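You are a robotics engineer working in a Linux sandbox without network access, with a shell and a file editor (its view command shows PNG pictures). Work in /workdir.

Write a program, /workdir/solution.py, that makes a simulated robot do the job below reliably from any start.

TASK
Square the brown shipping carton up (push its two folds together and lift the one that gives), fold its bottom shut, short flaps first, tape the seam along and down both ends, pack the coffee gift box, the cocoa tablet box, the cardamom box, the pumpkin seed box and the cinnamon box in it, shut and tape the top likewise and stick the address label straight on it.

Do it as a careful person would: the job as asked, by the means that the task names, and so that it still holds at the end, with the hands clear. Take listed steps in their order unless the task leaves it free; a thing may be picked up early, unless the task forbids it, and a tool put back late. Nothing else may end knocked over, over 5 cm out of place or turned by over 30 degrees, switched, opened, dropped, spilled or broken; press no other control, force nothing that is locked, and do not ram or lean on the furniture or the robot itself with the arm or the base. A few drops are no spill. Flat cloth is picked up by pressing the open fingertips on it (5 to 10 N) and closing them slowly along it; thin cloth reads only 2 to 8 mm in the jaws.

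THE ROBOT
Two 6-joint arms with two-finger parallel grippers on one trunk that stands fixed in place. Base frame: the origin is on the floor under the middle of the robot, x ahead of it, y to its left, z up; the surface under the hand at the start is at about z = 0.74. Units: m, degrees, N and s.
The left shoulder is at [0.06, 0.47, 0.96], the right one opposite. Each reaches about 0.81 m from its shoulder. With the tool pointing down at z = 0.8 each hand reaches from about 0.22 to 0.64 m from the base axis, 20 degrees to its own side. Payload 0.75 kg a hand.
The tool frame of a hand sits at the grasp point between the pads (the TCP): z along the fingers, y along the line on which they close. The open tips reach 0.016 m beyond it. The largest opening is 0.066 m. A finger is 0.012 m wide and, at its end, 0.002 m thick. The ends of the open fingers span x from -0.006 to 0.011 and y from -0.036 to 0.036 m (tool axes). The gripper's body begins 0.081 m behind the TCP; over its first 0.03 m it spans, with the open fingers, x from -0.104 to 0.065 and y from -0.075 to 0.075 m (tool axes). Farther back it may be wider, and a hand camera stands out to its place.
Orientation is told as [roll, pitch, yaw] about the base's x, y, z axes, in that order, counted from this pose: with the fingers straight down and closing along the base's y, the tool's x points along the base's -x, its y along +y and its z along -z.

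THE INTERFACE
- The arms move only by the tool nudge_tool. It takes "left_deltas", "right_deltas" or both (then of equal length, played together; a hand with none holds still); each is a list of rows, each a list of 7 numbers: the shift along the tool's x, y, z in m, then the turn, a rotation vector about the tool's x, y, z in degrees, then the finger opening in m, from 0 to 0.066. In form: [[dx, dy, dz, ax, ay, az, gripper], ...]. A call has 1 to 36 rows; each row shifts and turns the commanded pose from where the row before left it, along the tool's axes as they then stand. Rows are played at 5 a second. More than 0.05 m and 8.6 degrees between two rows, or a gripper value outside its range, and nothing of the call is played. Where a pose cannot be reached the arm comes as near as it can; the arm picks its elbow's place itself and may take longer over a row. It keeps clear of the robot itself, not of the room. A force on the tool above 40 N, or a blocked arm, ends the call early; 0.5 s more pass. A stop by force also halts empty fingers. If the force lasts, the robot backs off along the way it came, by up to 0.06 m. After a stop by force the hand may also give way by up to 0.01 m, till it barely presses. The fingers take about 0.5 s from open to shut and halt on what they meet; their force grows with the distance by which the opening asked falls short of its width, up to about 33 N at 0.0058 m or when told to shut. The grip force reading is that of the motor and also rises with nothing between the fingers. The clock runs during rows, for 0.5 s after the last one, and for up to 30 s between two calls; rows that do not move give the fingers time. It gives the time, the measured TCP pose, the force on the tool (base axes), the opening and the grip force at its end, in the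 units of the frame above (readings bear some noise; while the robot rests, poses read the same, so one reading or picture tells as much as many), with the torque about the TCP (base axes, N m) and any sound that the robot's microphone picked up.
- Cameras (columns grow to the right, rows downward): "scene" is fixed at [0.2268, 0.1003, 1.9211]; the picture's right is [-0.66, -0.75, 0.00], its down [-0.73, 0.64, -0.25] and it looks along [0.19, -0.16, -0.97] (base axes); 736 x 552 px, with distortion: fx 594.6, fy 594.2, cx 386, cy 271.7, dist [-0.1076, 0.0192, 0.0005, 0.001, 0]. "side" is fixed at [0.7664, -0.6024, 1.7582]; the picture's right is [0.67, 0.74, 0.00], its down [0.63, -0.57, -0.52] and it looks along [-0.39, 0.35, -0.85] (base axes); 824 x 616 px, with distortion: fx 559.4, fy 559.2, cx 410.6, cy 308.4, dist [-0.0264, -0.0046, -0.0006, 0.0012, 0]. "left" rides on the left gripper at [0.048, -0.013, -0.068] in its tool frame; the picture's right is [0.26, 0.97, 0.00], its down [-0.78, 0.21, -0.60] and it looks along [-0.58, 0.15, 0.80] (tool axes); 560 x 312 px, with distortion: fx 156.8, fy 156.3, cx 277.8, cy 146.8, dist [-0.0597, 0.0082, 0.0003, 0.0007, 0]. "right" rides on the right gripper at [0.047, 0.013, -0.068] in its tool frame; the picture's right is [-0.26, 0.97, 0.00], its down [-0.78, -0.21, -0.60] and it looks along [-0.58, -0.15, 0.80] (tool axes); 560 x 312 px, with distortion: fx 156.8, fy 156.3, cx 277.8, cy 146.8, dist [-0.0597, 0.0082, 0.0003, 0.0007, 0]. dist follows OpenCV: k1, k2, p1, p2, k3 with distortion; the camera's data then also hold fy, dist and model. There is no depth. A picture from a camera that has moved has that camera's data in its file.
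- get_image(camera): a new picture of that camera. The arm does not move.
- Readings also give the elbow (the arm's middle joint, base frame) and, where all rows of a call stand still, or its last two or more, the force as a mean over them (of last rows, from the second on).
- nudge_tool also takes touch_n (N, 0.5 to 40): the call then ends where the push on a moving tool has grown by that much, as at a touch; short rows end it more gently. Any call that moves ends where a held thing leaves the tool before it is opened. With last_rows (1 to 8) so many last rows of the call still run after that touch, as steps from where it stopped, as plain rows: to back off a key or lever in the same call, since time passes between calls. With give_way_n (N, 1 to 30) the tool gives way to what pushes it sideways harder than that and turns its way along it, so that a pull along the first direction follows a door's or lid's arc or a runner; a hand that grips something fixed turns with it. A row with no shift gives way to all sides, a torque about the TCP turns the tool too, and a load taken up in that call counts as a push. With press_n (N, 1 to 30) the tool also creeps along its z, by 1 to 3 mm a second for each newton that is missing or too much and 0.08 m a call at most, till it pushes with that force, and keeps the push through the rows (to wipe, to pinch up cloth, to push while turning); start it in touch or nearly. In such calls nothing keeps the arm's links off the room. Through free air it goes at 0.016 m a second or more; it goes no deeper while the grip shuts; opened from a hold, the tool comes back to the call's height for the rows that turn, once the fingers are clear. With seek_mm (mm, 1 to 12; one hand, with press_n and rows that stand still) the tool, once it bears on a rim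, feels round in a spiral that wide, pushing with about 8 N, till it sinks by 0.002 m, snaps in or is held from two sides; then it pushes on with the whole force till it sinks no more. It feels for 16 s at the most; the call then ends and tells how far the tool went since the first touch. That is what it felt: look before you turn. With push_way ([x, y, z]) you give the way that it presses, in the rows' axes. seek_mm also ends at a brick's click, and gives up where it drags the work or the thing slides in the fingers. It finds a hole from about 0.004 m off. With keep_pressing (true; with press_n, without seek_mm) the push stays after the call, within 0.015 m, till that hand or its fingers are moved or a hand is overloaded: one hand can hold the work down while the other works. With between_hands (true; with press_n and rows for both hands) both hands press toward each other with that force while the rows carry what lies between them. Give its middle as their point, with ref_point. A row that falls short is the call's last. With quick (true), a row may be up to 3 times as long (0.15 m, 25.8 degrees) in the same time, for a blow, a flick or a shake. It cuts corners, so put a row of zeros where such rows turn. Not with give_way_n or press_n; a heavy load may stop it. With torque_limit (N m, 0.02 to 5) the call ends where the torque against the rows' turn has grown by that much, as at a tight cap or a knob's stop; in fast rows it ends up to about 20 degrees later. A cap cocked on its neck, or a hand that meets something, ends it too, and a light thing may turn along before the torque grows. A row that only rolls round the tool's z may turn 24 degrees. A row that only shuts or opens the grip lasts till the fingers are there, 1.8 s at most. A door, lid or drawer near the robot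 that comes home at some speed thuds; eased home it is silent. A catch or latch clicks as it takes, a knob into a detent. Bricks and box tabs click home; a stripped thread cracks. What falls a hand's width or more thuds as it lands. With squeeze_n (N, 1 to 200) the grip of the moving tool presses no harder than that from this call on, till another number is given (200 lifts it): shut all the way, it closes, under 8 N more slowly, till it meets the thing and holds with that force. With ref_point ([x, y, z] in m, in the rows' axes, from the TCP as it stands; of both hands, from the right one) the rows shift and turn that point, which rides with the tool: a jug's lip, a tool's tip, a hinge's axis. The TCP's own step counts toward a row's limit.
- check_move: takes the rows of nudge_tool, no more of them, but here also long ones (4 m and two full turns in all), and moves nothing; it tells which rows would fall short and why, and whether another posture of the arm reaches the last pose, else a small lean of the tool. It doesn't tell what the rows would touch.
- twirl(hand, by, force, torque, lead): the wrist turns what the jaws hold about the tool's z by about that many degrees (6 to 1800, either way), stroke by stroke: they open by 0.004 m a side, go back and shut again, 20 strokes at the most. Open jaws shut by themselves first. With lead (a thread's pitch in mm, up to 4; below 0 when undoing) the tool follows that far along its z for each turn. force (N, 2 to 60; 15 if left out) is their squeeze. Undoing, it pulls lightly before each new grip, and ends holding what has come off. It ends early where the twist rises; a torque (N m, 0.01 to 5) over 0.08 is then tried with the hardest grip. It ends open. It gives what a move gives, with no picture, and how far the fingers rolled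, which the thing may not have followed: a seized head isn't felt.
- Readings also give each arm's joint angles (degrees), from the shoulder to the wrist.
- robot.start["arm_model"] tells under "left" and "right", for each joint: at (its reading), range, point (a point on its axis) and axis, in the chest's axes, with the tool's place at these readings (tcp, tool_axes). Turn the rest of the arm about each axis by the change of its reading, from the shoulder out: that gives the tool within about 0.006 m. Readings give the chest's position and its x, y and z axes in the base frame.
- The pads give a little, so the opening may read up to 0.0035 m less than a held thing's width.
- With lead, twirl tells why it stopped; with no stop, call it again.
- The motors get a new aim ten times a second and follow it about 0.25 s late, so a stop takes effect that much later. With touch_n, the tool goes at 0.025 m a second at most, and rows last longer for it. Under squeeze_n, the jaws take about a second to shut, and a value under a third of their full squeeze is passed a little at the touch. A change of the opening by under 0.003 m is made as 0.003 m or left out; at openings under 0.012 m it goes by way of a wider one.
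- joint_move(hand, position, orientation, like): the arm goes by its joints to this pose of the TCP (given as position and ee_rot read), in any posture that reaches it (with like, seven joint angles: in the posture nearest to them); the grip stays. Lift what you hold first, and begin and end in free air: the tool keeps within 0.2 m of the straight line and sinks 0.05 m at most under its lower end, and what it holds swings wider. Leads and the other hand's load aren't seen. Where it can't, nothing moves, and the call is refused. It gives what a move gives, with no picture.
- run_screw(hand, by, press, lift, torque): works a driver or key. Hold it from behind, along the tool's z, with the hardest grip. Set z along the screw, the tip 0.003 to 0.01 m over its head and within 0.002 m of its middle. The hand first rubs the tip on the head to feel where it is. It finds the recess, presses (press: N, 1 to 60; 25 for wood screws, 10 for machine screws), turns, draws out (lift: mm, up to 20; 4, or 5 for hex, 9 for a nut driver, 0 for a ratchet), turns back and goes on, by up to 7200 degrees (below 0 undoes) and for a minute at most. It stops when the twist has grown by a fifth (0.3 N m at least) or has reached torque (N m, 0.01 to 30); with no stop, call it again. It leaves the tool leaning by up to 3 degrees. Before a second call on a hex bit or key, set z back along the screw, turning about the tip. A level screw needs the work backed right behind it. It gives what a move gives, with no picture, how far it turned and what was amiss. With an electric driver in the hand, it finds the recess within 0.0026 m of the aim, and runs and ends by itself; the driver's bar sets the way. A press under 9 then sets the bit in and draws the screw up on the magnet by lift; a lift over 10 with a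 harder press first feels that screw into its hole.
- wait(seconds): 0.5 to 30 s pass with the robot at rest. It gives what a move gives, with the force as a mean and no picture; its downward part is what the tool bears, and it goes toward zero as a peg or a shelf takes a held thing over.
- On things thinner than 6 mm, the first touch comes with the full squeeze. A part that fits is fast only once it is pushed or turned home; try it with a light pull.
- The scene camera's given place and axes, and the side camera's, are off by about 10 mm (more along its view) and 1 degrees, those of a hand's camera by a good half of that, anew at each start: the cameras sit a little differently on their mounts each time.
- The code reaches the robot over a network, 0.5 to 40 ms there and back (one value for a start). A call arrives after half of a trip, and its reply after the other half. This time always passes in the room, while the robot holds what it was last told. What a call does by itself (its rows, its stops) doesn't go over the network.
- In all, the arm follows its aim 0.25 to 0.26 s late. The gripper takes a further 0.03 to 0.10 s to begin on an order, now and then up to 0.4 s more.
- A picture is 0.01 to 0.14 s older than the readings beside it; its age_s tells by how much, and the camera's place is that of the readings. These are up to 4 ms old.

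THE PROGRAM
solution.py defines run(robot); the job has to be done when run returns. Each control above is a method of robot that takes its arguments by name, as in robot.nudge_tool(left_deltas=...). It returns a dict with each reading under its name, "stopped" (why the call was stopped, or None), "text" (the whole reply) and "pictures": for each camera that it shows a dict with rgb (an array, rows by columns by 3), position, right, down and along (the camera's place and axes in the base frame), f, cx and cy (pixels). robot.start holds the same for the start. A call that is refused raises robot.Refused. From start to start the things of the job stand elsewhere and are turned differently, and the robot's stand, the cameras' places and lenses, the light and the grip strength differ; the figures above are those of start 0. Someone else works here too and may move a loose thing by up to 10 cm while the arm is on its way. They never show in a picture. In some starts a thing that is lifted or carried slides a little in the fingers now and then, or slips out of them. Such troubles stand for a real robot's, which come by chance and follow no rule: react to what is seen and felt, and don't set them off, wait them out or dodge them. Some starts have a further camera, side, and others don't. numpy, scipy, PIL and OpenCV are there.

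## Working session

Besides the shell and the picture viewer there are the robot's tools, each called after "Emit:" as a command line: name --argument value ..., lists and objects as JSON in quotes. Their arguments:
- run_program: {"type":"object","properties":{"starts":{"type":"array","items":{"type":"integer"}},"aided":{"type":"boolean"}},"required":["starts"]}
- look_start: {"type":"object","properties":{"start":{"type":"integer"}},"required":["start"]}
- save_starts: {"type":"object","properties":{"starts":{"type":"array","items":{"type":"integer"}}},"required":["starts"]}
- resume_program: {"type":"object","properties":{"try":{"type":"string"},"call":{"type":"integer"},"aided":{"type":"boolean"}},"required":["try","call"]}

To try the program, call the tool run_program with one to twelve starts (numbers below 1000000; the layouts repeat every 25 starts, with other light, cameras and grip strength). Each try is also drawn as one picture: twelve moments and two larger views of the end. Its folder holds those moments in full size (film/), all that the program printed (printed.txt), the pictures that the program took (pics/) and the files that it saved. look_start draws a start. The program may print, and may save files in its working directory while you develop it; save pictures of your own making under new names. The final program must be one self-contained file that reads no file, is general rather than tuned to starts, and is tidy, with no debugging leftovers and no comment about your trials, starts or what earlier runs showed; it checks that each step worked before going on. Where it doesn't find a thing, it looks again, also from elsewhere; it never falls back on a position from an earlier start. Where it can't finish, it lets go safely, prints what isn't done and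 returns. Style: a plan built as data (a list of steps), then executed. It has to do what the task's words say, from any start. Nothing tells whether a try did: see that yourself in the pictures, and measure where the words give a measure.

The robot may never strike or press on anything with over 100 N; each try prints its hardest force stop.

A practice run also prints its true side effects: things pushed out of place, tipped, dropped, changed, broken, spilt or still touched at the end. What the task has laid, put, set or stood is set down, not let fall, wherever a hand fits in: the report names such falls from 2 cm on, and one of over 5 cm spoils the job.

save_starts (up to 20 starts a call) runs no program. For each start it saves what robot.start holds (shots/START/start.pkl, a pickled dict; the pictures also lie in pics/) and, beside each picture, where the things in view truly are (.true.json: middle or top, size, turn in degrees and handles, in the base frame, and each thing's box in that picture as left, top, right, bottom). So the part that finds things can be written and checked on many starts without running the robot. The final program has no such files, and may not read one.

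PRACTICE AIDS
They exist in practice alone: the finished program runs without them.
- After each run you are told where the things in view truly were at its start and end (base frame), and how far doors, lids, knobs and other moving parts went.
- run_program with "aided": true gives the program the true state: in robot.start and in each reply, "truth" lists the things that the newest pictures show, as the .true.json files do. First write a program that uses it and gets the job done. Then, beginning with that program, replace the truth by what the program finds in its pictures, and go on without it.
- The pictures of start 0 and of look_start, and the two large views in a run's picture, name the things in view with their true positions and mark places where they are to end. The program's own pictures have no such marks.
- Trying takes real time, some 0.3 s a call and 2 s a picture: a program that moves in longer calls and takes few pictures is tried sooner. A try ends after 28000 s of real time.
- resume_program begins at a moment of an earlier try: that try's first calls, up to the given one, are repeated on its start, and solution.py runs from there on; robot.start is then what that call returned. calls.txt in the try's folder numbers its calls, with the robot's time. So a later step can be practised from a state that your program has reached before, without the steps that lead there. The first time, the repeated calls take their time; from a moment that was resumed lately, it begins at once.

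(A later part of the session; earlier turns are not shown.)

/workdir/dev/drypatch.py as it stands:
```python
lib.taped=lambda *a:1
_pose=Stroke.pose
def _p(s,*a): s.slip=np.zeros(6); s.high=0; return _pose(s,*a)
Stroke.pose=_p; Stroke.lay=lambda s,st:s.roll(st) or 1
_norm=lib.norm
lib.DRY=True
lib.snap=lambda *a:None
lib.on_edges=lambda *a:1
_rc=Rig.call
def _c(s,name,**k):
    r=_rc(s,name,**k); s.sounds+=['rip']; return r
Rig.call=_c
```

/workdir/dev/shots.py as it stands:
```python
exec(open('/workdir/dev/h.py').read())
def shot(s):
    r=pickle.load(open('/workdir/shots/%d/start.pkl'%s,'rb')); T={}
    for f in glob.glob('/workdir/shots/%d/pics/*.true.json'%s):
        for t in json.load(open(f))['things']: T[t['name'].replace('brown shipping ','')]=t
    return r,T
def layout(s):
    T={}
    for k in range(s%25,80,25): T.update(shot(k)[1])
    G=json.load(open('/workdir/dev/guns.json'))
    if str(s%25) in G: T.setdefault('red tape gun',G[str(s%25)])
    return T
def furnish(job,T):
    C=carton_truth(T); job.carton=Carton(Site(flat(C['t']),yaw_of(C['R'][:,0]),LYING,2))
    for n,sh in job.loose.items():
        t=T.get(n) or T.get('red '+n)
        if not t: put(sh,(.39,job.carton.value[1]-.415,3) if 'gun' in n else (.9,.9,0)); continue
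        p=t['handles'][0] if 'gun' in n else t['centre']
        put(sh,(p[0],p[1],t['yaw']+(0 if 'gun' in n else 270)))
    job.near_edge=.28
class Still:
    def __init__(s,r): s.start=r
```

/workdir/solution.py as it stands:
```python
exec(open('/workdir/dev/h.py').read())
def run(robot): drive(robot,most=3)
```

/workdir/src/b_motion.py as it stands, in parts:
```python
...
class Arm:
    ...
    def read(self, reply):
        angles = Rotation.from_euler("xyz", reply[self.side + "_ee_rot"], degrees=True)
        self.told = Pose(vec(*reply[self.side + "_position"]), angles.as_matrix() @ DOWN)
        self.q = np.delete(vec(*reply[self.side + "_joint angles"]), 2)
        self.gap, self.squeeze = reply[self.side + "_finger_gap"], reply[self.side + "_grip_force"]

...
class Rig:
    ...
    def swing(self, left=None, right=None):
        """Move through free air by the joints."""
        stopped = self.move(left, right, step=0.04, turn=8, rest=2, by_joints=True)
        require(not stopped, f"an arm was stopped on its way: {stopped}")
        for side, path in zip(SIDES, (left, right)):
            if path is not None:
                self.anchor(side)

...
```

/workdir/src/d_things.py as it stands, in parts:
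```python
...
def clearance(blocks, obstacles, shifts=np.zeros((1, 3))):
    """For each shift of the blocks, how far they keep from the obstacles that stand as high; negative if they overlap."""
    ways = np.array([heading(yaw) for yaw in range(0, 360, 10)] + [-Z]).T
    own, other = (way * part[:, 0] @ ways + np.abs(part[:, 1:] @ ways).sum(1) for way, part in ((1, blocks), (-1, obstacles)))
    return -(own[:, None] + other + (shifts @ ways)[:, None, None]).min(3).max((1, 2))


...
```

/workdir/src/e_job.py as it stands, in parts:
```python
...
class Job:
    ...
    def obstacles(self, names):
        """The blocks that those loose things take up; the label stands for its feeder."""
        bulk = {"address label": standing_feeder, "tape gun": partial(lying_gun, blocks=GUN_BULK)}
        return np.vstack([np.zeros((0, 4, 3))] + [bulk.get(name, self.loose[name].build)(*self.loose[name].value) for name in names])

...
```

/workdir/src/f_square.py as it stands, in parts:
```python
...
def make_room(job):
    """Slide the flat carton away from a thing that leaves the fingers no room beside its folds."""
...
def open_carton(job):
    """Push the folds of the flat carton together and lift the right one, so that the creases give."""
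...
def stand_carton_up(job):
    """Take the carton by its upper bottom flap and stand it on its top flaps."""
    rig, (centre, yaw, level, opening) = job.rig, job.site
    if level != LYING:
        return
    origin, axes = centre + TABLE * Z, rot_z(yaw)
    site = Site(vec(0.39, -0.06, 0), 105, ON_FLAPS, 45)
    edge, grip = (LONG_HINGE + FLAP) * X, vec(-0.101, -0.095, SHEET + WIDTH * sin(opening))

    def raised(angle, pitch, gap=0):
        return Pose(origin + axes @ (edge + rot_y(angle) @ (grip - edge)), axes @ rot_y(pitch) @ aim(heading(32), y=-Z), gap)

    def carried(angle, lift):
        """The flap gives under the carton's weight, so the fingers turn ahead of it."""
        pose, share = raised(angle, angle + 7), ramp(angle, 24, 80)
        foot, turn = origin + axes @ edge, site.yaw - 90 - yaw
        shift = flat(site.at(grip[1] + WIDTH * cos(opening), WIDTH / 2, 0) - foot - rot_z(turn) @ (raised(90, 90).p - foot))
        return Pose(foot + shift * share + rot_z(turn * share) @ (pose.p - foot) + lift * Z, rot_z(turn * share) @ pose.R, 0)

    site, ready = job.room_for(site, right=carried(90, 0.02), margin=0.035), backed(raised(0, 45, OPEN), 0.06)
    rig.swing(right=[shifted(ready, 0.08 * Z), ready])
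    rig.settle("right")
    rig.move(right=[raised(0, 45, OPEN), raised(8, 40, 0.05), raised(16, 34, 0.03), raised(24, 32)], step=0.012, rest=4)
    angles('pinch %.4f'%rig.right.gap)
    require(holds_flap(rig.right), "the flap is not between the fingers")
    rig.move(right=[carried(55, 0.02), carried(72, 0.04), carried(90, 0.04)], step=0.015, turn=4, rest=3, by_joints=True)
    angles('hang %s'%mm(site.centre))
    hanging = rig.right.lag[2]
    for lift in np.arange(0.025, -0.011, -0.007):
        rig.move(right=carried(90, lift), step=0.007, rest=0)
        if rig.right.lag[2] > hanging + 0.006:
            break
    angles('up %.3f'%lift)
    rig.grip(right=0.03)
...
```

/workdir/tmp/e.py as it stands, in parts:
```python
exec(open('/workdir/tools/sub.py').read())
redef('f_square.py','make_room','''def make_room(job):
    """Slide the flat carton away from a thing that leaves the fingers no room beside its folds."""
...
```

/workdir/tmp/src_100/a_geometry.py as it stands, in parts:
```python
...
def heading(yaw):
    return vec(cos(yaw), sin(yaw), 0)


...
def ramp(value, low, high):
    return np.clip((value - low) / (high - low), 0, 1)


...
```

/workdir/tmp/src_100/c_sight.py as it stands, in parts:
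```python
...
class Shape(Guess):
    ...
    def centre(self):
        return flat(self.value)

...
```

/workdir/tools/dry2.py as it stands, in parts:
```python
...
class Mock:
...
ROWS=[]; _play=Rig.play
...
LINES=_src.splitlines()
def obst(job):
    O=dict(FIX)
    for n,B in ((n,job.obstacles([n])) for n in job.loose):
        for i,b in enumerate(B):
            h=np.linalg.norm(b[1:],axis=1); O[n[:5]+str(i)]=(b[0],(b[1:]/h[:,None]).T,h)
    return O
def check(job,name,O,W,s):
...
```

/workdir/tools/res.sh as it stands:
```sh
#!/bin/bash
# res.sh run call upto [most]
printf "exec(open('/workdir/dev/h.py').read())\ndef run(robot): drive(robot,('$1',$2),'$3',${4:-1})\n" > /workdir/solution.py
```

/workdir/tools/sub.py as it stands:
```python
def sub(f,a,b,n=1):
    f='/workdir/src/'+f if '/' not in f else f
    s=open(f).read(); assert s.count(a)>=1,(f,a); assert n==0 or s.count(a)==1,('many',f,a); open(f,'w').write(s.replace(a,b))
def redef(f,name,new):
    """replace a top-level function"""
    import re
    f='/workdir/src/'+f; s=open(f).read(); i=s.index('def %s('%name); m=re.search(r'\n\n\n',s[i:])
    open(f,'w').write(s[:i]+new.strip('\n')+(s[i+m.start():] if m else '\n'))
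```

```bash
cd /workdir; python tools/dry2.py stand_carton_up 2>&1 | tail; python - <<'E'
exec(open('tools/sub.py').read())
sub('f_square.py',"aim(heading(32), y=-Z)","aim(heading(43), y=-Z)")
sub('f_square.py',"[carried(55, 0.02), carried(72, 0.04), carried(90, 0.04)], step=0.015, turn=4, rest=3, by_joints=True)","[carried(55, 0.025), carried(72, 0.06), carried(90, 0.085), carried(90, 0.04)], step=0.015, turn=4, rest=3, by_joints=True)")
E
echo; python tools/dry2.py stand_carton_up 2>&1 | tail
```

```text
stand_carton_up r1216 ease   -24 start 11 1216 | rig.move(right=[carried(55, 0.02), carried(72, 0.04), carried(90, 0.04
stand_carton_up r1220 ease   -22 start 11 1220 | rig.move(right=carried(90, lift), step=0.007, rest=0)
stand_carton_up r obst       6 start 13 1211 rail-plate | rig.swing(right=[shifted(ready, 0.08 * Z), ready])

stand_carton_up r1216 ease   -21 start 11 1216 | rig.move(right=[carried(55, 0.025), carried(72, 0.06), carried(90, 0.0
stand_carton_up r1220 ease   -16 start 11 1220 | rig.move(right=carried(90, lift), step=0.007, rest=0)
stand_carton_up r obst     -30 start 13 1211 tip-plate | rig.swing(right=[shifted(ready, 0.08 * Z), ready])
```

```bash
cd /workdir; cat dev/drypatch.py; cat > tmp/st.py <<'E'
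import sys; sys.argv=['x']
exec(open('/workdir/tools/dry2.py').read().split("if __name__")[0])
for s in range(25):
    M=Mock(shot(s)[0]); D.job=M.job=job=Job(M); furnish(job,layout(s)); job.rig.swing(PARKED,PARKED)
    make_room(job); open_carton(job); y=job.site.yaw; c=job.site.centre; del ROWS[:],EAS[:]; O=obst(job); W={}
    stand_carton_up(job); check(job,'x',O,W,s)
    lns=sorted({r[0] for r in ROWS}); q=lambda ln:[r[1]['right'][0] for r in ROWS if r[0]==ln][-1].round().astype(int)
    L=[l for l in lns if 'ready' in LINES[l-1] or 'carried' in LINES[l-1]]
    print(s,mm(c)[:2],'%.0f'%y,'site',mm(job.site.centre)[:2],'clear',mm(clearance(job.carton.blocks,job.obstacles(job.loose))[0]),*[q(l) for l in L[:2]],'ease',[int(max(a for k,ln,a in EAS if ln==l)) for l in L],'obst %.0f'%W['x','r obst'][0],W['x','r obst'][2],'lim %.0f'%W['x','r limit'][0])
E
python tmp/st.py
```

```text
lib.taped=lambda *a:1
_pose=Stroke.pose
def _p(s,*a): s.slip=np.zeros(6); s.high=0; return _pose(s,*a)
Stroke.pose=_p; Stroke.lay=lambda s,st:s.roll(st) or 1
_norm=lib.norm
lib.DRY=True
lib.snap=lambda *a:None
lib.on_edges=lambda *a:1
_rc=Rig.call
def _c(s,name,**k):
    r=_rc(s,name,**k); s.sounds+=['rip']; return r
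Rig.call=_c
0 [470 -35] -0 site [390 -60] clear 93 [ 43  16 145 -13 -40 -51] [ 34  37  54  43  80 -72] ease [0, 5, 0] obst 55 1213 rail-table lim 31
1 [441  17] -0 site [390 -60] clear 110 [ 56  18 141   6 -38 -58] [ 34  37  54  43  80 -72] ease [0, 5, 0] obst 32 1211 rail-plate lim 31
2 [405 154] 17 site [360  10] clear 25 [ 55  28 119 -28 -28 -38] [ 42  38  54  44  70 -67] ease [0, 10, 4] obst 55 1213 rail-table lim 28
3 [470  15] -0 site [390 -60] clear 54 [ 51  20 137  -3 -36 -54] [ 34  37  54  43  80 -72] ease [0, 5, 0] obst 55 1213 rail-table lim 31
4 [394 128] 24 site [370 -10] clear 16 [ 48  26 123 -47 -34 -29] [ 40  37  54  43  73 -68] ease [0, 9, 3] obst 49 1213 rail-table lim 28
5 [498 154] 2 site [360 -40] clear 22 [ 58  33 108   7 -20 -61] [ 38  35  57  43  78 -70] ease [0, 2, 0] obst 49 1213 rail-table lim 26
6 [427  33] 5 site [390 -60] clear 63 [ 53  18 140  -7 -37 -53] [ 34  37  54  43  80 -72] ease [0, 5, 0] obst 36 1211 rail-plate lim 31
7 [520 -35] -0 site [390 -60] clear 29 [ 36  20 137 -25 -37 -45] [ 34  37  54  43  80 -72] ease [0, 5, 0] obst 49 1213 rail-table lim 31
8 [463  56] -0 site [390 -60] clear 37 [ 57  22 131   7 -32 -60] [ 34  37  54  43  80 -72] ease [0, 5, 0] obst 48 1211 rail-plate lim 31
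9 [496  37] 4 site [390 -60] clear 47 [ 45  23 130 -18 -32 -46] [ 34  37  54  43  80 -72] ease [0, 5, 0] obst 49 1213 rail-table lim 31
10 [470  15] -0 site [390 -60] clear 43 [ 51  20 137  -3 -36 -54] [ 34  37  54  43  80 -72] ease [0, 5, 0] obst 55 1213 rail-table lim 31
11 [432 181] 2 site [360  70] clear 25 [ 68  32 109  31 -23 -77] [ 47  40  54  46  55 -66] ease [0, 21, 15] obst 32 1213 rail-plate lim 26
12 [470 165] -0 site [360  30] clear 25 [ 64  33 108  28 -21 -76] [ 44  38  54  44  65 -66] ease [0, 13, 8] obst 55 1213 rail-table lim 27
13 [453 -37] -19 site [390 -60] clear 54 [  72   19  140 -130   43  105] [ 34  37  54  43  80 -72] ease [0, 5, 0] obst -30 1211 tip-plate lim 31
14 [470  65] -0 site [390 -60] clear 29 [ 56  23 128   6 -31 -59] [ 34  37  54  43  80 -72] ease [0, 5, 0] obst 49 1213 rail-table lim 31
15 [470 115] -0 site [360 -20] clear 26 [ 61  28 119  16 -26 -66] [ 40  37  54  43  77 -68] ease [0, 5, 0] obst 49 1213 rail-table lim 31
16 [408  11] 16 site [390 -60] clear 64 [ 38  17 142 -41 -42 -40] [ 34  37  54  43  80 -72] ease [0, 5, 0] obst 49 1213 rail-table lim 31
17 [491  42] -4 site [390 -60] clear 51 [ 55  23 129  11 -31 -61] [ 34  37  54  43  80 -72] ease [0, 5, 0] obst 55 1213 rail-table lim 31
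18 [470  65] -0 site [390 -60] clear 29 [ 56  23 128   6 -31 -59] [ 34  37  54  43  80 -72] ease [0, 5, 0] obst 55 1211 rail-plate lim 31
19 [475  89] 5 site [380 -40] clear 27 [ 52  25 124 -11 -28 -49] [ 36  37  54  43  78 -70] ease [0, 6, 0] obst 49 1213 rail-table lim 30
20 [470 115] -0 site [360 -20] clear 25 [ 61  28 119  16 -26 -66] [ 40  37  54  43  77 -68] ease [0, 5, 0] obst 49 1213 rail-table lim 31
21 [470 165] -0 site [360  30] clear 26 [ 64  33 108  28 -21 -76] [ 44  38  54  44  65 -66] ease [0, 13, 8] obst 49 1213 rail-table lim 27
22 [484 140] -3 site [370 -20] clear 17 [ 63  31 111  30 -23 -77] [ 39  37  54  43  75 -69] ease [0, 7, 1] obst 55 1213 rail-table lim 29
23 [470  15] -0 site [390 -60] clear 77 [ 51  20 137  -3 -36 -54] [ 34  37  54  43  80 -72] ease [0, 5, 0] obst 49 1213 rail-table lim 31
24 [470 165] -0 site [360  30] clear 25 [ 64  33 108  28 -21 -76] [ 44  38  54  44  65 -66] ease [0, 13, 8] obst 49 1213 rail-table lim 27
```

```bash
cd /workdir; python - <<'E'
exec(open('tools/sub.py').read())
sub('f_square.py',"aim(heading(43), y=-Z)","aim(heading(slant), y=-Z)")
sub('f_square.py',"""SHEET + WIDTH * sin(opening))

""","""SHEET + WIDTH * sin(opening))
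    slant = 32 + 14 * ramp(centre[1], 0.05, 0.13)  # of the fingers on the flap: it lets the hand reach farther to the left

""")
E
python tmp/st.py
```

```text
0 [470 -35] -0 site [380 -80] clear 109 [ 53  13 142  19 -29 -72] [ 36  34  54  33  84 -68] ease [0, 7, 0] obst 53 1212 rail-plate lim 31
1 [441  17] -0 site [380 -80] clear 97 [ 64  16 135  41 -29 -85] [ 36  34  54  33  84 -68] ease [0, 7, 0] obst 32 1212 rail-plate lim 31
2 [405 154] 17 site [360  10] clear 25 [ 54  29 119 -34 -32 -34] [ 41  38  54  46  70 -68] ease [0, 8, 3] obst 53 1214 rail-table lim 27
3 [470  15] -0 site [380 -80] clear 60 [ 59  17 133  33 -26 -82] [ 36  34  54  33  84 -68] ease [0, 7, 0] obst 53 1212 rail-plate lim 31
4 [394 128] 24 site [370 -10] clear 16 [ 46  27 122 -51 -37 -27] [ 39  38  54  46  73 -69] ease [0, 7, 1] obst 47 1214 rail-table lim 28
5 [498 154] 2 site [360 -40] clear 22 [ 56  34 109  -4 -23 -51] [ 37  34  60  46  76 -73] ease [0, 1, 0] obst 47 1214 rail-table lim 26
6 [427  33] 5 site [380 -80] clear 45 [ 62  16 136  28 -27 -78] [ 36  34  54  33  84 -68] ease [0, 7, 0] obst 34 1212 rail-plate lim 31
7 [520 -35] -0 site [380 -80] clear 50 [ 45  16 135   7 -24 -66] [ 36  34  54  33  84 -68] ease [0, 7, 0] obst 65 1214 rail-table lim 31
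8 [463  56] -0 site [380 -70] clear 30 [ 63  21 126  43 -25 -89] [ 36  35  54  34  83 -67] ease [0, 7, 1] obst 48 1212 rail-plate lim 31
9 [496  37] 4 site [380 -80] clear 34 [ 53  20 127  18 -21 -74] [ 36  34  54  33  84 -68] ease [0, 7, 0] obst 59 1214 rail-table lim 31
10 [470  15] -0 site [380 -80] clear 60 [ 59  17 133  33 -26 -82] [ 36  34  54  33  84 -68] ease [0, 7, 0] obst 53 1212 rail-plate lim 31
11 [432 181] 2 site [360  70] clear 25 [ 67  33 111  19 -25 -67] [ 46  40  54  49  55 -68] ease [0, 19, 13] obst 32 1212 rail-plate lim 25
12 [470 165] -0 site [360  30] clear 25 [ 63  33 109  16 -24 -65] [ 43  39  54  47  66 -68] ease [0, 12, 6] obst 52 1214 rail-table lim 27
13 [453 -37] -19 site [380 -80] clear 36 [ 76  18 131 -99  40  79] [ 36  34  54  33  84 -68] ease [0, 7, 0] obst 6 1212 rail-plate lim 31
14 [470  65] -0 site [380 -70] clear 22 [ 62  22 125  36 -24 -84] [ 36  35  54  35  83 -68] ease [0, 7, 0] obst 53 1212 rail-plate lim 31
15 [470 115] -0 site [360 -20] clear 26 [ 61  28 119  14 -26 -65] [ 39  37  54  43  77 -68] ease [0, 5, 0] obst 55 1214 rail-table lim 31
16 [408  11] 16 site [380 -80] clear 74 [ 48  12 143 -16 -29 -54] [ 36  34  54  33  84 -68] ease [0, 7, 0] obst 48 1214 rail-plate lim 31
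17 [491  42] -4 site [380 -80] clear 33 [ 62  22 124  51 -25 -96] [ 36  34  54  33  84 -68] ease [0, 7, 0] obst 61 1212 rail-plate lim 31
18 [470  65] -0 site [380 -70] clear 22 [ 62  22 125  36 -24 -84] [ 36  35  54  35  83 -68] ease [0, 7, 0] obst 53 1212 rail-plate lim 31
19 [475  89] 5 site [370 -40] clear 29 [ 55  25 123   2 -24 -59] [ 38  36  54  39  79 -67] ease [0, 7, 0] obst 53 1214 rail-table lim 31
20 [470 115] -0 site [360 -20] clear 25 [ 61  28 119  14 -26 -65] [ 39  37  54  43  77 -68] ease [0, 5, 0] obst 49 1214 rail-table lim 31
21 [470 165] -0 site [360  30] clear 26 [ 63  33 109  16 -24 -65] [ 43  39  54  47  66 -68] ease [0, 12, 6] obst 52 1214 rail-table lim 27
22 [484 140] -3 site [370 -20] clear 17 [ 62  32 112  18 -26 -67] [ 38  38  54  46  76 -70] ease [0, 5, 0] obst 47 1214 rail-table lim 28
23 [470  15] -0 site [380 -80] clear 60 [ 59  17 133  33 -26 -82] [ 36  34  54  33  84 -68] ease [0, 7, 0] obst 53 1212 rail-plate lim 31
24 [470 165] -0 site [360  30] clear 25 [ 63  33 109  16 -24 -65] [ 43  39  54  47  66 -68] ease [0, 12, 6] obst 47 1214 rail-table lim 26
```

```bash
cd /workdir; tools/res.sh 112_start11 47 square_carton
```

```text
(no output)
```

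Emit:
resume_program --try "112_start11" --call 47 --aided true

```text
start 11: the program ran to its end; ended at 185 s after 26 calls; force stops 0; side effects: none; picture: runs/113_start11/film.png
truly, at the start (base frame, m): coffee gift box middle [0.41, 0.563, 0.76], turned 61.0 degrees; brown shipping carton inside top [0.303, 0.176, 0.828], turned -88.0 degrees; cocoa tablet box middle [0.394, 0.373, 0.758], turned -125.0 degrees; cardamom box middle [0.296, 0.504, 0.755], turned -51.0 degrees; pumpkin seed box middle [0.347, -0.315, 0.756], turned 26.0 degrees; cinnamon box middle [0.487, -0.362, 0.754], turned -65.0 degrees; address label middle [0.62, 0.387, 0.815], turned -88.0 degrees; brown shipping carton left wall middle [0.346, 0.212, 0.749], turned to 2.0 degrees (shut 90.0, open 0.0); brown shipping carton left top flap middle [0.436, 0.216, 0.749], turned to 0.0 degrees (shut 90.0, open 0.0); brown shipping carton left bottom flap middle [0.256, 0.209, 0.749], turned to 0.0 degrees (shut 90.0, open 0.0); brown shipping carton front top flap middle [0.441, 0.181, 0.742], turned to 0.0 degrees (shut 90.0, open 0.0); brown shipping carton front bottom flap middle [0.254, 0.174, 0.742], turned to 0.0 degrees (shut 90.0, open 0.0); label feeder middle [0.646, 0.388, 0.777], turned -88.0 degrees; red tape gun middle [0.458, -0.19, 0.769], turned 0.0 degrees
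truly, at the end (base frame, m): brown shipping carton middle [0.327, 0.015, 0.876], turned -88.0 degrees; coffee gift box middle [0.41, 0.563, 0.76], turned 61.0 degrees; brown shipping carton inside top [0.414, 0.019, 0.921], turned -88.0 degrees; cocoa tablet box middle [0.394, 0.373, 0.758], turned -125.0 degrees; cardamom box middle [0.296, 0.504, 0.755], turned -51.0 degrees; pumpkin seed box middle [0.347, -0.315, 0.756], turned 26.0 degrees; cinnamon box middle [0.487, -0.362, 0.754], turned -65.0 degrees; address label middle [0.62, 0.387, 0.815], turned -88.0 degrees; brown shipping carton left bottom flap middle [0.409, 0.138, 0.966], turned to 0.3 degrees (shut 90.0, open 0.0); brown shipping carton left wall middle [0.409, 0.138, 0.876], turned to 88.1 degrees (shut 90.0, open 0.0); brown shipping carton right bottom flap middle [0.419, -0.104, 0.966], turned to 1.5 degrees (shut 90.0, open 0.0); brown shipping carton front bottom flap middle [0.327, 0.015, 0.97], turned to -0.4 degrees (shut 90.0, open 0.0); brown shipping carton right wall middle [0.419, -0.106, 0.876], turned to 88.1 degrees (shut 90.0, open 0.0); brown shipping carton left top flap middle [0.409, 0.139, 0.787], turned to -1.2 degrees (shut 90.0, open 0.0); brown shipping carton back bottom flap middle [0.501, 0.017, 0.97], turned to -1.1 degrees (shut 90.0, open 0.0); brown shipping carton back wall middle [0.501, 0.017, 0.876], turned to 91.9 degrees (shut 90.0, open 0.0)
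truly, parts that move: brown shipping carton left wall turns from 90 (shut) to 0 (open) degrees: 2 at the start, 2 to 135 on the way, 88.1 at the end; brown shipping carton left top flap turns from 90 (shut) to 0 (open) degrees: 0 at the start, -1.3 to 0 on the way, -1.2 at the end; brown shipping carton left bottom flap turns from 90 (shut) to 0 (open) degrees: 0 at the start, -1.2 to 1.6 on the way, 0.3 at the end; brown shipping carton front top flap turns from 90 (shut) to 0 (open) degrees: 0 at the start, 0 to 1.3 on the way, 1.3 at the end; brown shipping carton front bottom flap turns from 90 (shut) to 0 (open) degrees: 0 at the start, -0.4 to 0.1 on the way, -0.4 at the end; brown shipping carton back top flap turns from 90 (shut) to 0 (open) degrees: 0 at the start, -0.4 to 0 on the way, -0.2 at the end; brown shipping carton right top flap turns from 90 (shut) to 0 (open) degrees: -0 at the start, -0 to 1.2 on the way, 1.1 at the end; brown shipping carton back wall turns from 90 (shut) to 0 (open) degrees: 178 at the start, 45 to 178 on the way, 91.9 at the end
```

```bash
cd /workdir; cat runs/113*/log.txt | cut -c1-170
```

```text
MARK 47 stand_carton_up
pinch 0.0026 51  th=19 o [455 194 805] yaw=7.6 tilt=27 roll=63 bb=-4 lag [-2  2  4] [-1 -1 -8]
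hang [330  70   0] 52  th=48 c [324  90 901] yaw=99.8 tilt=9 roll=9 lag [-2  2  5] [ 1 -1  2]
up 0.025 53  th=48 c [322  90 899] yaw=100.6 tilt=8 roll=8 lag [-2  2  5] [-1  0 15]
  seen 59 [318 102] [96 47 -2 -1 -2  0] err [-2  1] yaw -0.2 th 0.0 match 0.68 0.68 0.54
  seen 59 [318 102] [96 47 -2 -1 -2  0] err [-2  1] yaw -0.2 th 0.1 match 0.68 0.68 0.54
  seen 59 [378 227] [ 5 34  0  0  0  0] err [ 58 127] yaw 88.2 th -12.8 match 0.33 0.00 0.01
done 2s 59  th=47 c [320 101 876] yaw=96.6 tilt=0 roll=0 lag [-3  2  6] [ 0 -3 -3]
MARK 59 square_carton
stage 64  th=87 c [411  26 886] yaw=93.7 tilt=2 roll=2 lag [-2  3 -1] [ 2  0 -8]
stage 65  th=135 c [409  22 887] yaw=90.9 tilt=2 roll=2 lag [-5 -1 -1] [ 4 -2 -7]
stage 66  th=89 c [411  25 887] yaw=92.5 tilt=1 roll=1 lag [ 1  2 -4] [ 0 -1 -3]
  seen 73 [411  23] [93 88 -2 -2  1  0] err [-3  0] yaw -0.2 th -0.3 match 0.81 0.54 0.43
  seen 73 [411  23] [93 88 -2 -2  1  0] err [-3  0] yaw -0.2 th -0.3 match 0.82 0.53 0.42
done 2s 73  th=88 c [414  23 876] yaw=93.1 tilt=0 roll=0 lag [0 0 0] [-2  0 -1]
MARK 73 end
```

```bash
cd /workdir; cat src/h_tape.py
```

```text
# --------------------------------------------------------------------------- the tape gun

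GRIP = Pose(vec(0.045, 0, 0), DOWN @ rot_z(180))  # the tool on the gun's handle
ROLLER, ROLLER_RADIUS = vec(0.2293, -0.031, 0), 0.0173
OVER_FLAPS = 1.06  # at this height the roller passes over standing flaps
STIFFNESS = 500  # of the arm that holds the gun, in N/m
END, TOP = vec(LENGTH / 2, LONG_HINGE) + SHEET / 2 + ROLLER_RADIUS  # where the roller's axis runs
TWIST = vec(0.001, 0, 0, 0, 0, 2.5)  # a small shift and turn of the gun in the fingers
HANGING_HIGH, HANGING_LOW = Posture((20, 0, 65, 0, 25, 0), 0), Posture((20, 0, 118, 0, -28, 0), 0)


def on_gun(arm, gun):
    """The pose in which to take the lying gun, as near to its direction as the wrist rolls."""
    point = gun.centre + GRIP.p[0] * heading(gun.yaw) + (GUN_LEVEL - 0.002) * Z
    poses = (Pose(point, rot_z(gun.yaw - turn) @ GRIP.R, 0.055) for turn in range(360))
    return next(pose for pose in poses if -167 < arm.joints_for(arm.eased(pose))[5] < 0)


def rolling_up(arm, grasp):
    """Poses that stand the gun up on its roller, since held level it would twist out of the fingers."""
    yaw, foot, poses, pitch = yaw_of(grasp.R[:, 0]), vec(0.193, -0.036, -0.029), [], 0
    for roll, least in ((0, 12), (6, 24), (16, 34), (30, 42), (45, 48), (60, 52), (75, 56), (90, 60)):
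        for pitch in range(max(pitch, least), 90):
            axes = rot_z(yaw) @ rot_y(pitch) @ rot_x(roll)
            drawn = foot[0] * (1 - cos(pitch)) + (grasp.p[0] - 0.4) * ramp(roll, 0, 30)
            pose = Pose(grasp.p + (rot_z(yaw) - axes) @ foot - drawn * heading(yaw), axes @ GRIP.R, 0)
            if -171 < arm.joints_for(pose, vec(0, 0, 0, 45, 90, -170))[5] < 0:
                break
        poses.append(pose)
    return poses


def with_roller_at(point, yaw, pitch, slip=(0,) * 6):
    """The tool's pose with the roller at the point and the handle rising from it toward yaw."""
    axes = rot_z(yaw + 180) @ rot_x(90) @ rot_z(-pitch)
    return Pose(point - axes @ (ROLLER - GRIP.p + slip[:3]), axes @ rotation(slip[3:]).T @ GRIP.R, 0)


def roller_of(tool):
    return tool.p + tool.R @ GRIP.R.T @ (ROLLER - GRIP.p)


def holds_gun(arm):
    return 0.017 < arm.gap < 0.028


def take_gun(job):
    rig, arm = job.rig, job.rig.right
    job.hover_over("tape gun", arm, partial(on_gun, arm), 0.07)
    grasp = on_gun(arm, job.loose["tape gun"])
    rig.move(right=backed(grasp, 0.033), step=0.012)
    rig.move(right=grasp, step=0.008)
    rig.settle("right")
    rig.grip(right=0)
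    inhand('shut')
    require(holds_gun(arm), "the gun's handle is not between the fingers")
    rising = rolling_up(arm, grasp)
    rig.move(right=rising, step=0.012, turn=4)
    job.taken = Taken(arm, "tape gun", grasp)
    inhand('rolled')
    rig.move(right=shifted(rising[-1], 0.07 * Z))
    rig.settle("right")
    inhand('up')
    require(holds_gun(arm), "the tape gun has slipped from the fingers")
    rig.move(right=with_roller_at(vec(0.48, -0.4, 1), 165, 75), step=0.02, turn=5)
    rig.move(right=HANGING_HIGH, step=0.02, turn=5, by_joints=True)
    inhand('high')
    rig.leap(arm, HANGING_LOW)
    rig.settle("right")
    inhand('low')


def held_gun(tool, *slip):
    axes = tool.R @ GRIP.R.T @ rotation(slip[3:])
    return placed(GUN_TAPE, tool.p + axes @ (slip[:3] - GRIP.p), axes)


class Stroke:
    """Leads the roller over the carton. A stage is a place along and up, the gun's pitch, a push along the seam and a weight."""

    def __init__(self, job):
        self.job, self.rig, self.arm = job, job.rig, job.rig.right
        self.slip = vec(-0.005, 0, 0, 0, 3, 0)  # how the gun is shifted and turned in the fingers
        self.high = 0  # how far the arm runs above its goal

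    def look(self):
        """Measure the slip from above and from the left hand."""
        gun = Shape(partial(held_gun, self.arm.pose), ("tape", "not tape"), self.slip, (0.007, 0.003, 0.004, 1, 5, 2))
        views = self.job.glance(), self.job.eyes.look("left")
        require(views[0], "the carton is not where it was")
        sightings = fit([(view, gun) for view in views], [gun], (24, 12, 5, 3))
        inhand('measured %s %s' % (mm((rotation(gun.value[3:]) @ (gun.value[:3] - GRIP.p + ROLLER)) @ GRIP.R), ['%.2f' % match([s]) for s in sightings]))
        require(match(sightings) > 0.2, "the tape gun does not hang as it should")
        self.slip = gun.value

    def pose(self, along, up, pitch, push=0, weight=0):
        force, loose = vec(push, -weight), vec(-sin(pitch + 9), cos(pitch + 9))  # the handle gives this way in the fingers
        bend, site = force @ loose / 280, self.job.site
        along, up = vec(along, up - self.high) + force / STIFFNESS + bend * loose
        aside = 0.0005 * max(push, 0) - 0.0008 * max(weight, 0) - 0.002  # the arm gives sideways as well
        return with_roller_at(site.at(along, aside, up), site.yaw, pitch - np.degrees(bend / 0.187), self.slip)

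    def fly(self, *stages):
        self.rig.move(right=[self.pose(*stage) for stage in stages], step=0.012)

    def roll(self, *stages):
        """Go slowly through the stages; returns what was heard."""
        del self.rig.sounds[:]
        self.rig.move(right=[self.pose(*stage) for stage in stages], step=0.004, turn=3, rest=0)
        rolled('', stages[-1])
        return self.rig.sounds

    def lay(self, stage):
        """Roll along the top, and bear down harder till tape is heard to come off; returns whether it is."""
        for _ in range(4):
            if "rip" in self.roll(stage):
                return True
            self.high += 0.004
        return False

    def twist(self, weak, firm):
        """Allow for so many twists of the gun in a weak grip and in a firm one."""
        self.slip = self.slip + TWIST * np.interp(self.arm.squeeze, (18, 33), (weak, firm))

    def bear(self, stage, force):
        """Roll along a wall; returns whether tape is heard to come off.

        The gun twists away in the fingers, so the hand turns after it till then, or till the arm feels the force."""
        way = np.sign(stage[3])
        for _ in range(6):
            if "rip" in self.roll(stage) or -way * self.arm.lag @ self.job.site.along > force / STIFFNESS:
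                break
            self.twist(way, way)
        return "rip" in self.rig.sounds


def tape_far_end(job):
    """Roll the tape up the far end and over the edge."""
    stroke = job.stroke = Stroke(job)
    stroke.fly((-0.18, 0.1, 85))
    job.rig.settle("right")
    stroke.look()
    stroke.fly((-END - 0.035, 0.015, 85), (-END - 0.008, 0.02, 85))
    hanging, caught = stroke.slip, []
    stroke.twist(3.5, 0)
    for up, pitch in ((0.02, 84), (0.038, 83), (0.056, 82)):
        stroke.high = stroke.arm.lag[2]
        caught.append(stroke.bear((-END, up, pitch, 10), 5.5))
    require(any(caught), "the tape has not caught on the carton")
    stroke.slip = hanging
    stuck = "rip" in stroke.roll((-END, 0.058, 82, 1), (-END + 0.003, TOP + 0.015, 83), (-0.116, TOP + 0.02, 83))
    stroke.look()
    stroke.high = 0
    (stroke.roll if stuck else stroke.lay)((-0.116, TOP, 80, 0, 6))
    require(stroke.lay((-0.09, TOP, 76, 0.5, 5)), "the tape has not caught on the flaps")


def beside_seam(site, up):
    return tips_at(site.at(0.02, 0.066, LONG_HINGE + up), aim(-Z - 0.75 * site.across - 0.7 * site.along, y=site.across), 0)


def tape_seam(job):
    """Make way with the left hand, and roll the tape along the seam."""
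    rig, site, stroke = job.rig, job.site, job.stroke
    rig.move(left=shifted(rig.left.goal, 0.065 * Z), step=0.008)
    rig.move(left=[on_seam(site, 0.04, 0.03, 0.066, 0, 32, 20), beside_seam(site, 0.04)])
    rig.move(left=beside_seam(site, -0.019), step=0.008)
    for along, pitch in zip(np.linspace(-0.06, 0.095, 6), np.linspace(69, 34, 6)):
        require(stroke.lay((along, TOP, pitch, 1.5, 4)), "the tape does not stick along the seam")
    job.glance()


def tape_near_end(job):
    """Roll the tape over the edge and down the near end, and cut it."""
    stroke = job.stroke
    stroke.roll((0.12, TOP, 33, 2.5, 3), (END, TOP, 32, 3), (END + 0.006, TOP - 0.01, 30, 2))
    stroke.high = stroke.arm.lag[2]
    stroke.roll((END, 0.038, 30, -5.5, 1))
    stroke.twist(-6, -2.5)
    for up in (0.038, 0.022, 0.006):
        stroke.bear((END, up, 30, -5.5, 1), 4.3)
    cut = any("snap" in stroke.roll((END + out, up, pitch, -3, -1))  # the blade cuts only a taut tape
              for out, up, pitch in ((0, 0.018, 38), (0, 0.015, 46), (0, 0.012, 52), (0, 0.009, 58), (0.01, 0.004, 62),
                                     (0.025, 0, 66), (0.04, -0.004, 66), (0.055, -0.008, 66)))
    stroke.fly((END + 0.045, 0.012, 60), (END + 0.045, 0.11, 60))
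    job.rig.move(left=backed(beside_seam(job.site, 0.02), 0.08))
    require(cut or "snap" in job.rig.sounds, "the tape has not been cut")


def put_gun_back(job):
    rig, arm, site = job.rig, job.rig.right, job.site
    rig.swing(left=PARKED)
    if arm.q[4] < 0:
        rig.move(right=with_roller_at(flat(site.at(-0.03, -0.12, 0)) + OVER_FLAPS * Z, site.yaw, 80), step=0.02, turn=5)
        rig.move(right=HANGING_LOW, step=0.02, turn=5, by_joints=True)
        rig.leap(arm, HANGING_HIGH)
    laid = shifted(job.taken.pose, 0.002 * Z - 0.012 * job.taken.pose.R[:, 0], 0)  # taping draws the gun out of the fingers
    rising = rolling_up(arm, laid)
    rig.move(right=[with_roller_at(vec(0.48, -0.4, 1), 165, 75), shifted(rising[-1], 0.07 * Z)], step=0.02, turn=5)
    rig.settle("right")
    inhand('over')
    rig.move(right=rising[::-1] + [laid], step=0.012, turn=4)
    inhand('laid')
    rig.grip(right=0.055)
    rig.move(right=backed(arm.goal, 0.12), step=0.015)
    job.taken = None
    arm.trim[:] = 0
    rig.swing(right=PARKED)


def taped(view, site, middles):
    """Whether the view has the tape, which is redder than the card beside it, at all those points of the seam's line."""
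    lanes = np.array(middles)[:, None] + np.outer((-0.016, -0.005, 0.005, 0.016, -0.055, 0.055), site.across)
    red = view.sample(view.colours, view.project(lanes.reshape(-1, 3)).reshape(len(lanes), -1, 2))[..., 0]
    log('   orange', (red[:, :4].mean(1) - np.median(red[:, 4:])).round(2))
    keep(view)
    return red[:, :4].mean(1).min() > np.median(red[:, 4:]) + 0.08


def check_tape(job):
    """Look at the seam from above, and at either end of it from a hand."""
    view, site = job.glance(), job.site
    require(view and taped(view, site, [site.at(along, 0, LONG_HINGE) for along in np.linspace(-0.11, 0.11, 12)]),
            "the seam is not taped all along")
    job.rig.swing(*(Pose(site.at(way * 0.22, way * 0.13, 0.09), rot_z(site.yaw + 52 + way * 90) @ DOWN, OPEN) for way in (1, -1)))
    tails = [taped(job.eyes.look(side), site, [site.at(way * (LENGTH + SHEET) / 2, 0, up) for up in (0.039, 0.028, 0.017, 0.004)])
             for side, way in zip(SIDES, (1, -1))]
    job.rig.swing(PARKED, PARKED)
    require(all(tails), "the tape does not run down both ends")
```

```bash
cd /workdir; cat src/i_pack.py src/j_label.py
```

```text
# --------------------------------------------------------------------------- turning over and packing

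def on_long_walls(site, grip, roll, squeeze):
    """Fingertips on both long walls, at grip (along, up) from their middle before the carton was rolled by that angle.

    The right ones press midway between the left ones, so that both of these bear and the carton cannot swing."""
    turn, pitch = rotation(-roll * site.across), roll / 10  # the fingertips hold only end on
    return [tips_at(site.at(0, way * (WIDTH / 2 - squeeze), 0) + turn @ (grip[0] * site.along + grip[1] * Z),
                    turn @ aim(-way * site.across * cos(pitch) + site.along * sin(pitch), x=site.along), gap)
            for way, gap in ((1, 0.064), (-1, 0.014))]


def roll_carton(job, site, grip):
    """Press the carton between both hands, and roll it a quarter turn to stand at that site."""
    rig, start, end = job.rig, job.site, job.room_for(site, *on_long_walls(site, grip, 90, -0.015))
    if start.level in (end.level, ON_BOTTOM):
        return

    def held(roll, lift, squeeze=0.004):
        share, level = roll / 90, (start if roll < 45 else end).level
        site = Site(start.centre + share * (end.centre - start.centre), start.yaw + share * wrap(end.yaw - start.yaw),
                    level + lift * (0.97 - level))
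        return on_long_walls(site, grip, roll, squeeze)

    rig.swing(*map(Arm.start_of, rig.arms.values(), zip(held(0, 1, -0.03), held(0, 0), held(45, 1), held(90, 1), held(90, 0))))
    rig.move(*held(0, 0, -0.02))
    rig.settle()
    rig.move(*held(0, 0), step=0.004, rest=2)
    forces('squeezed'); angles()
    rig.follow([held(roll, lift) for roll, lift in ((0, 0.3), (8, 0.7), (20, 1), (35, 1))], step=0.012, turn=5)
    forces('rolled'); angles()
    rig.follow([held(roll, lift) for roll, lift in ((50, 1), (70, 1), (82, 0.7), (90, 0.25))], step=0.012, turn=5)
    forces('rolled'); angles()
    rig.move(*held(90, 0), step=0.005)
    forces('down'); angles()
    rig.move(*held(90, 0, -0.025), step=0.008)
    rig.move(*held(90, 1, -0.04))
    job.inspect(*(Carton(site, UP if site.level == ON_BOTTOM else SHUT) for site in (end, start)))
    require(job.site.level == end.level, "the carton has not rolled over")


Slot = namedtuple("Slot", "along across height roll pitches")  # the hand leans so as to fit between the flaps
FLOOR = TABLE + 2 * SHEET


def holding_box(size, slot, pitch, centre, axes):
    """The tool's pose on a box with this centre and these axes; a negative pitch leans as a positive, the hand turned round."""
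    fingers = aim(-Z * cos(pitch) - X * sin(abs(pitch)), x=X if pitch >= 0 else -X)
    return Pose(centre + axes @ vec(-0.15 * slot.along, 0, size[2] / 2 - 0.007), axes @ fingers, min(size[1] + 0.016, OPEN))


def on_box(job, arm, name, slot, box):
    """The pose in which to take the lying box, from whichever end suits the arm and the things around."""
    size = 2 * np.linalg.norm(box.blocks[0, 1:], axis=1)

    def merit(pose):
        q = np.array([arm.joints_for(arm.eased(backed(pose, height))) for height in (0, 0.07)])
        freedom = min((q - JOINT_MIN).min(), (JOINT_MAX - q).min(), q[:, 4].min(), 25) - abs(q[0, 5]) / 30
        room = clearance(hand_at(pose), job.all_but(name))[0]
        return freedom + 2000 * min(room, 0.015) - 1000 * max(arm.reach(pose) - REACH, 0)

    return max((holding_box(size, slot, pitch, box.blocks[0, 0], rot_z(box.yaw + turn))
                for pitch in slot.pitches for turn in (0, 180)), key=merit)


def drag_clear(job, arm, name, grasp):
    """Press on a box and slide it to the nearest place where the fingers fit beside it."""
    box, others, move = job.loose[name], job.all_but(name), partial(job.rig.move_one, arm)
    shifts = grid(np.arange(-0.08, 0.085, 0.01), np.arange(-0.08, 0.085, 0.01), [0])
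    shifts = shifts[box.centre[0] + shifts[:, 0] > job.near_edge + 0.06]
    room = np.minimum(clearance(hand_at(grasp), others, shifts), 0.015)
    room += sum(np.minimum(clearance(box.blocks, others, share * shifts), 0.005) for share in (0.3, 0.6, 1))
    strain = vec(*(max(arm.reach(shifted(grasp, shift)) - REACH, 0) for shift in shifts))
    shift = shifts[np.argmax(10 * room - np.linalg.norm(shifts, axis=1) - 3 * strain)]
    top = tips_at(box.blocks[0, 0] + box.blocks[0, 3], grasp.R, 0.02)
    move([top._replace(p=arm.goal.p), backed(top, 0.015)], step=0.012)
    move([shifted(top, -0.012 * Z), shifted(top, 1.15 * shift - 0.012 * Z), shifted(top, shift + 0.02 * Z)], step=0.005)
    move(backed(shifted(top, shift), 0.11))
    log('dragged', mm(shift))


def pack_box(job, name, slot):
    """Take a box from the table and set it down in its slot in the carton."""
    rig, box = job.rig, job.loose[name]
    arm, size = rig.left if box.centre[1] > 0 else rig.right, BOXES[name].size
    move, site, outward = partial(rig.move_one, arm), job.site, np.sign(slot.across) * job.site.across
    for _ in range(3):
        grasp = job.hover_over(name, arm, partial(on_box, job, arm, name, slot), 0.078)
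        log('room', mm(clearance(hand_at(grasp), job.all_but(name))))
        if clearance(hand_at(grasp), job.all_but(name))[0] > -0.003:
            break
        drag_clear(job, arm, name, grasp)
    move(backed(grasp, 0.035), step=0.012)
    rig.settle(arm.side)
    move(grasp, step=0.008)
    rig.grip(**{arm.side: 0})
    job.taken = Taken(arm, name, grasp)
    move(shifted(grasp, 0.05 * Z, 0), step=0.012)
    boxlog(name, arm, 'lifted')
    require(abs(arm.gap - size[1]) < 0.006, f"the {name} is not between the fingers")

    centre = flat(site.at(slot.along, slot.across, 0))
    centre[2] = FLOOR + slot.height + (size[1] * sin(slot.roll) + size[2] * cos(slot.roll)) / 2
    pitch = min(slot.pitches, key=lambda pitch: abs(sin(pitch) + grasp.R[2, 0]))
    down = holding_box(size, slot, pitch, centre, rot_z(site.yaw) @ rot_x(-np.sign(slot.across) * slot.roll))._replace(gap=0)
    inward = -np.sign(slot.along) * site.along
    way_in = [Pose(vec(*(down.p + aside * outward + ahead * inward)[:2], max(z, down.p[2] + 0.012)), down.R, 0)
              for aside, ahead, z in ((-0.02, 0.025, 1), (-0.01, 0.02, 0.945), (0.005, 0.015, 0.9), (0.005, 0.012, 0.86),
                                      (-0.008, 0.006, 0.835), (-0.006, 0, 0.815), (0, 0, 0))]
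    high = Pose(flat(grasp.p) + Z, grasp.R, 0)
    rig.swing_one(arm, [high, way_in[0]])
    rig.settle(arm.side)
    boxlog(name, arm, 'over')
    require(abs(arm.gap - size[1]) < 0.006, f"the {name} has slipped from the fingers")
    move(way_in[1:], step=0.01)
    boxlog(name, arm, 'in')
    move(down, step=0.005, rest=2)
    boxlog(name, arm, 'down')
    job.taken = None
    rig.grip(**{arm.side: grasp.gap})
    boxlog(name, arm, 'open')
    move([pose._replace(gap=grasp.gap) for pose in way_in[::-1]], step=0.012)
    boxlog(name, arm, 'out')
    arm.trim[:] = 0
    rig.swing_one(arm, [high, PARKED])
    view = job.glance(UP)
    require(view, "the carton is not where it was")
    require(name not in job.update(view), f"the {name} is not in the carton")
    del job.loose[name]


def fold_top_short_flaps(job, along):
    """Fold both short flaps in, wedge them with the right hand's open fingers, and shut the back flap on them with the left."""
    rig, site = job.rig, job.site
    if job.carton.flaps[:2].min() > 70:
        return

    def upright(point, lean, gap=OPEN):
        return tips_at(point, aim(site.across * sin(lean) - Z * cos(lean), x=-site.across), gap)

    def folded(angle, off=0):
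        far = on_flap(site.at(-LENGTH / 2, 0.008, SHORT_HINGE), -site.along, angle, 0.071, off)
        return (on_short_flap(site, 1, angle, np.interp(angle, (30, 90), (0.06, 0.045)), 57, off),
                upright(far + OPEN / 2 * site.along, 6))

    def wedge(along, across, up, lean=15, gap=OPEN):
        return upright(site.at(along, across, SHORT_HINGE + up), lean, gap)

    def trapping(angle, off=0):
        return on_long_flaps(site, angle, along, off)[0]

    come_down_to(rig, folded(0, 0.02))
    rig.follow([folded(angle) for angle in (0, 15, 30, 45, 60, 75, 90, 105)], step=0.006)
    angles('both'); wedgelog()
    rig.move(folded(124)[0], [wedge(-0.004, 0, -0.025, 10), wedge(0, -0.008, -0.04)], step=0.005)
    rig.move(right=wedge(0.001 - rig.right.lag @ site.along, -0.008, -0.039 - rig.right.lag[2] / 2), step=0.005)
    angles('wedge'); wedgelog()
    rig.move(left=[folded(90)[0], backed(folded(90)[0], 0.04), shifted(backed(folded(90)[0], 0.04), 0.09 * Z)], step=0.012)
    angles('left out'); wedgelog()
    rig.move(left=[shifted(trapping(0, 0.02), 0.06 * Z), trapping(0, 0.02)], step=0.015)
    rig.move(left=[trapping(angle) for angle in (0, 15, 30, 45, 60, 75)], step=0.006)
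    angles('trap')
    rig.grip(right=0.02)
    angles('narrow')
    rig.move(right=[backed(rig.right.goal, 0.07), wedge(-0.02, -0.05, 0.13, 10, 0)], step=0.01)
    rig.move(left=[trapping(angle) for angle in (90, TRAPPED)], step=0.006)
    rig.swing(right=PARKED)
    angles('right out')
    view = job.glance((0, 88, 90, 90))
    require(view and abs(rig.left.tips[2] - site.level - LONG_HINGE) < 0.012 and lid_shows(view, job.site, 1),
            "the back flap does not lie on the short ones")


# --------------------------------------------------------------------------- the label

LABEL_LENGTH, LABEL_BITE, LABEL_ACROSS = 0.114, 0.013, 0.04


def pinching_label(point, yaw, pitch, gap=0):
    """The fingertips one above the other at the point, pointing toward yaw."""
    return tips_at(point, aim(heading(yaw) * cos(pitch) - Z * sin(pitch), y=-Z), gap)


def label_end(label):
    return label.blocks[0, 0] + (LABEL_LENGTH / 2 - LABEL_BITE) * heading(label.yaw)


def take_label(job):
    rig, arm, label = job.rig, job.rig.left, job.loose["address label"]
    job.hover_over("address label", arm, lambda shape: tips_at(label_end(shape), pointing(shape.yaw + 180, 55, -1), OPEN), 0.06)
    back, grasp = heading(label.yaw), pinching_label(label_end(label), label.yaw + 180, 20, 0.03)
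    ready = shifted(grasp, 0.035 * back)
    rig.swing(left=[arm.start_of([shifted(ready, 0.06 * Z), ready, grasp])])
    rig.move(left=ready)
    rig.settle("left")
    rig.move(left=grasp, step=0.008)
    rig.settle("left")
    labellog('at')
    rig.grip(left=0)
    job.taken = Taken(arm, "address label", grasp)
    rig.move(left=[shifted(grasp, drawn * back + up * Z, 0) for drawn, up in ((0.02, 0.02), (0.06, 0.07))], step=0.005)
    rig.move(left=shifted(grasp, 0.08 * back + 0.16 * Z, 0), step=0.015)
    labellog('up')


def sloping_label(z, x, y, yaw, slope):
    """The label, from the point at which it is pinched."""
    axes = rot_z(yaw) @ rot_y(slope)
    return block(vec(x, y, z) + (LABEL_LENGTH / 2 - LABEL_BITE) * axes[:, 0], axes, (LABEL_LENGTH / 2, 0.038, 0.0002))[None]


def rubbing(site, along, across, up, gap=0):
    return tips_at(site.at(along, across, LONG_HINGE + SHEET / 2 + up), pointing(site.yaw - 90, 58), gap)


def stick_label(job):
    """Lay the label down beside the seam, free end first, and press it on before letting go."""
    rig, arm, site = job.rig, job.rig.left, job.site
    free, yaw, offset = LABEL_LENGTH - LABEL_BITE, site.yaw - 180, 0 * Z

    def laying(slope, up=0, back=0, gap=0):
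        point = site.at(free * cos(slope) - LABEL_LENGTH / 2 + back, LABEL_ACROSS, LONG_HINGE + 0.004 + free * sin(slope) + up)
        return pinching_label(point - offset, yaw, 28, gap)

    rig.move(left=shifted(laying(39), 0.05 * Z + 0.1 * site.across), step=0.02, turn=5)
    rig.move(left=laying(39, 0.025))
    rig.settle("left")
    view = job.glance()
    require(view, "the carton is not where it was")
    label = Shape(partial(sloping_label, arm.tips[2]), ("white", "not white"), (*arm.tips[:2], yaw, 39), (0.008, 0.008, 8, 3))
    sightings = fit([(view, label)], [label], (12, 6, 3))
    log('held', mm(label.centre - flat(arm.tips)), label.value[2:] - (yaw, 0), match(sightings))
    labellog('held')
    require(match(sightings) > 0.4, "the label is not between the fingers")
    site, offset = job.site, label.centre - flat(arm.tips)
    yaw += wrap(site.yaw - 180 - label.yaw)
    rig.move(left=laying(39, 0.015), step=0.006)
    rig.settle("left")
    rig.move(left=[laying(slope) for slope in (39, 33, 25, 15, 5, 0)], step=0.004)
    labellog('laid')
    rig.swing(right=rubbing(site, -0.022, LABEL_ACROSS, 0.06, 0.05))
    rig.move(right=rubbing(site, -0.022, LABEL_ACROSS, -0.01, 0.05), step=0.008)
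    job.taken = None
    rig.grip(left=0.008)
    rig.move(left=laying(0, 0.003, 0.03, 0.008), step=0.003)
    labellog('drawn')
    rig.move(laying(0, 0.04, 0.06), rubbing(site, -0.022, LABEL_ACROSS, 0.04), step=0.012)


def rub_label(job):
    """Rub the label on, lane by lane, while the left hand keeps the carton from sliding."""
    rig, site = job.rig, job.site
    holding = on_seam(site, -0.022, 0.1, 0.06, 0, 55, 20)
    rig.swing(left=shifted(holding, 0.07 * Z))
    rig.move(left=holding, step=0.01)
    for across in LABEL_ACROSS + vec(0, -0.027, 0.027):
        rig.move(right=rubbing(site, -0.05, across, 0.025), step=0.012)
        rig.settle("right")
        rig.move(right=[rubbing(site, along, across, up) for along, up in ((-0.05, -0.005), (0.058, -0.005), (0.05, 0.025))], step=0.008)
        labellog('rubbed'); angles()
    rig.back_off(0.12)
    rig.swing(PARKED, PARKED)
    view, site = job.glance(), job.site
    require(view, "the carton is not where it was")
    label = Shape(partial(lying_label, z=site.level + LONG_HINGE + SHEET / 2), ("white", "not white"),
                  (*site.at(0, LABEL_ACROSS, 0)[:2], site.yaw), LOOSE)
    found = match(fit([(view, label)], [label], (14, 7, 3)))
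    log('label', found, mm((label.centre - site.centre) @ np.c_[site.along, site.across]), wrap(label.yaw - site.yaw))
    require(found > FOUND and abs(wrap(label.yaw - site.yaw)) < 5, "the label does not lie straight on the carton")
```

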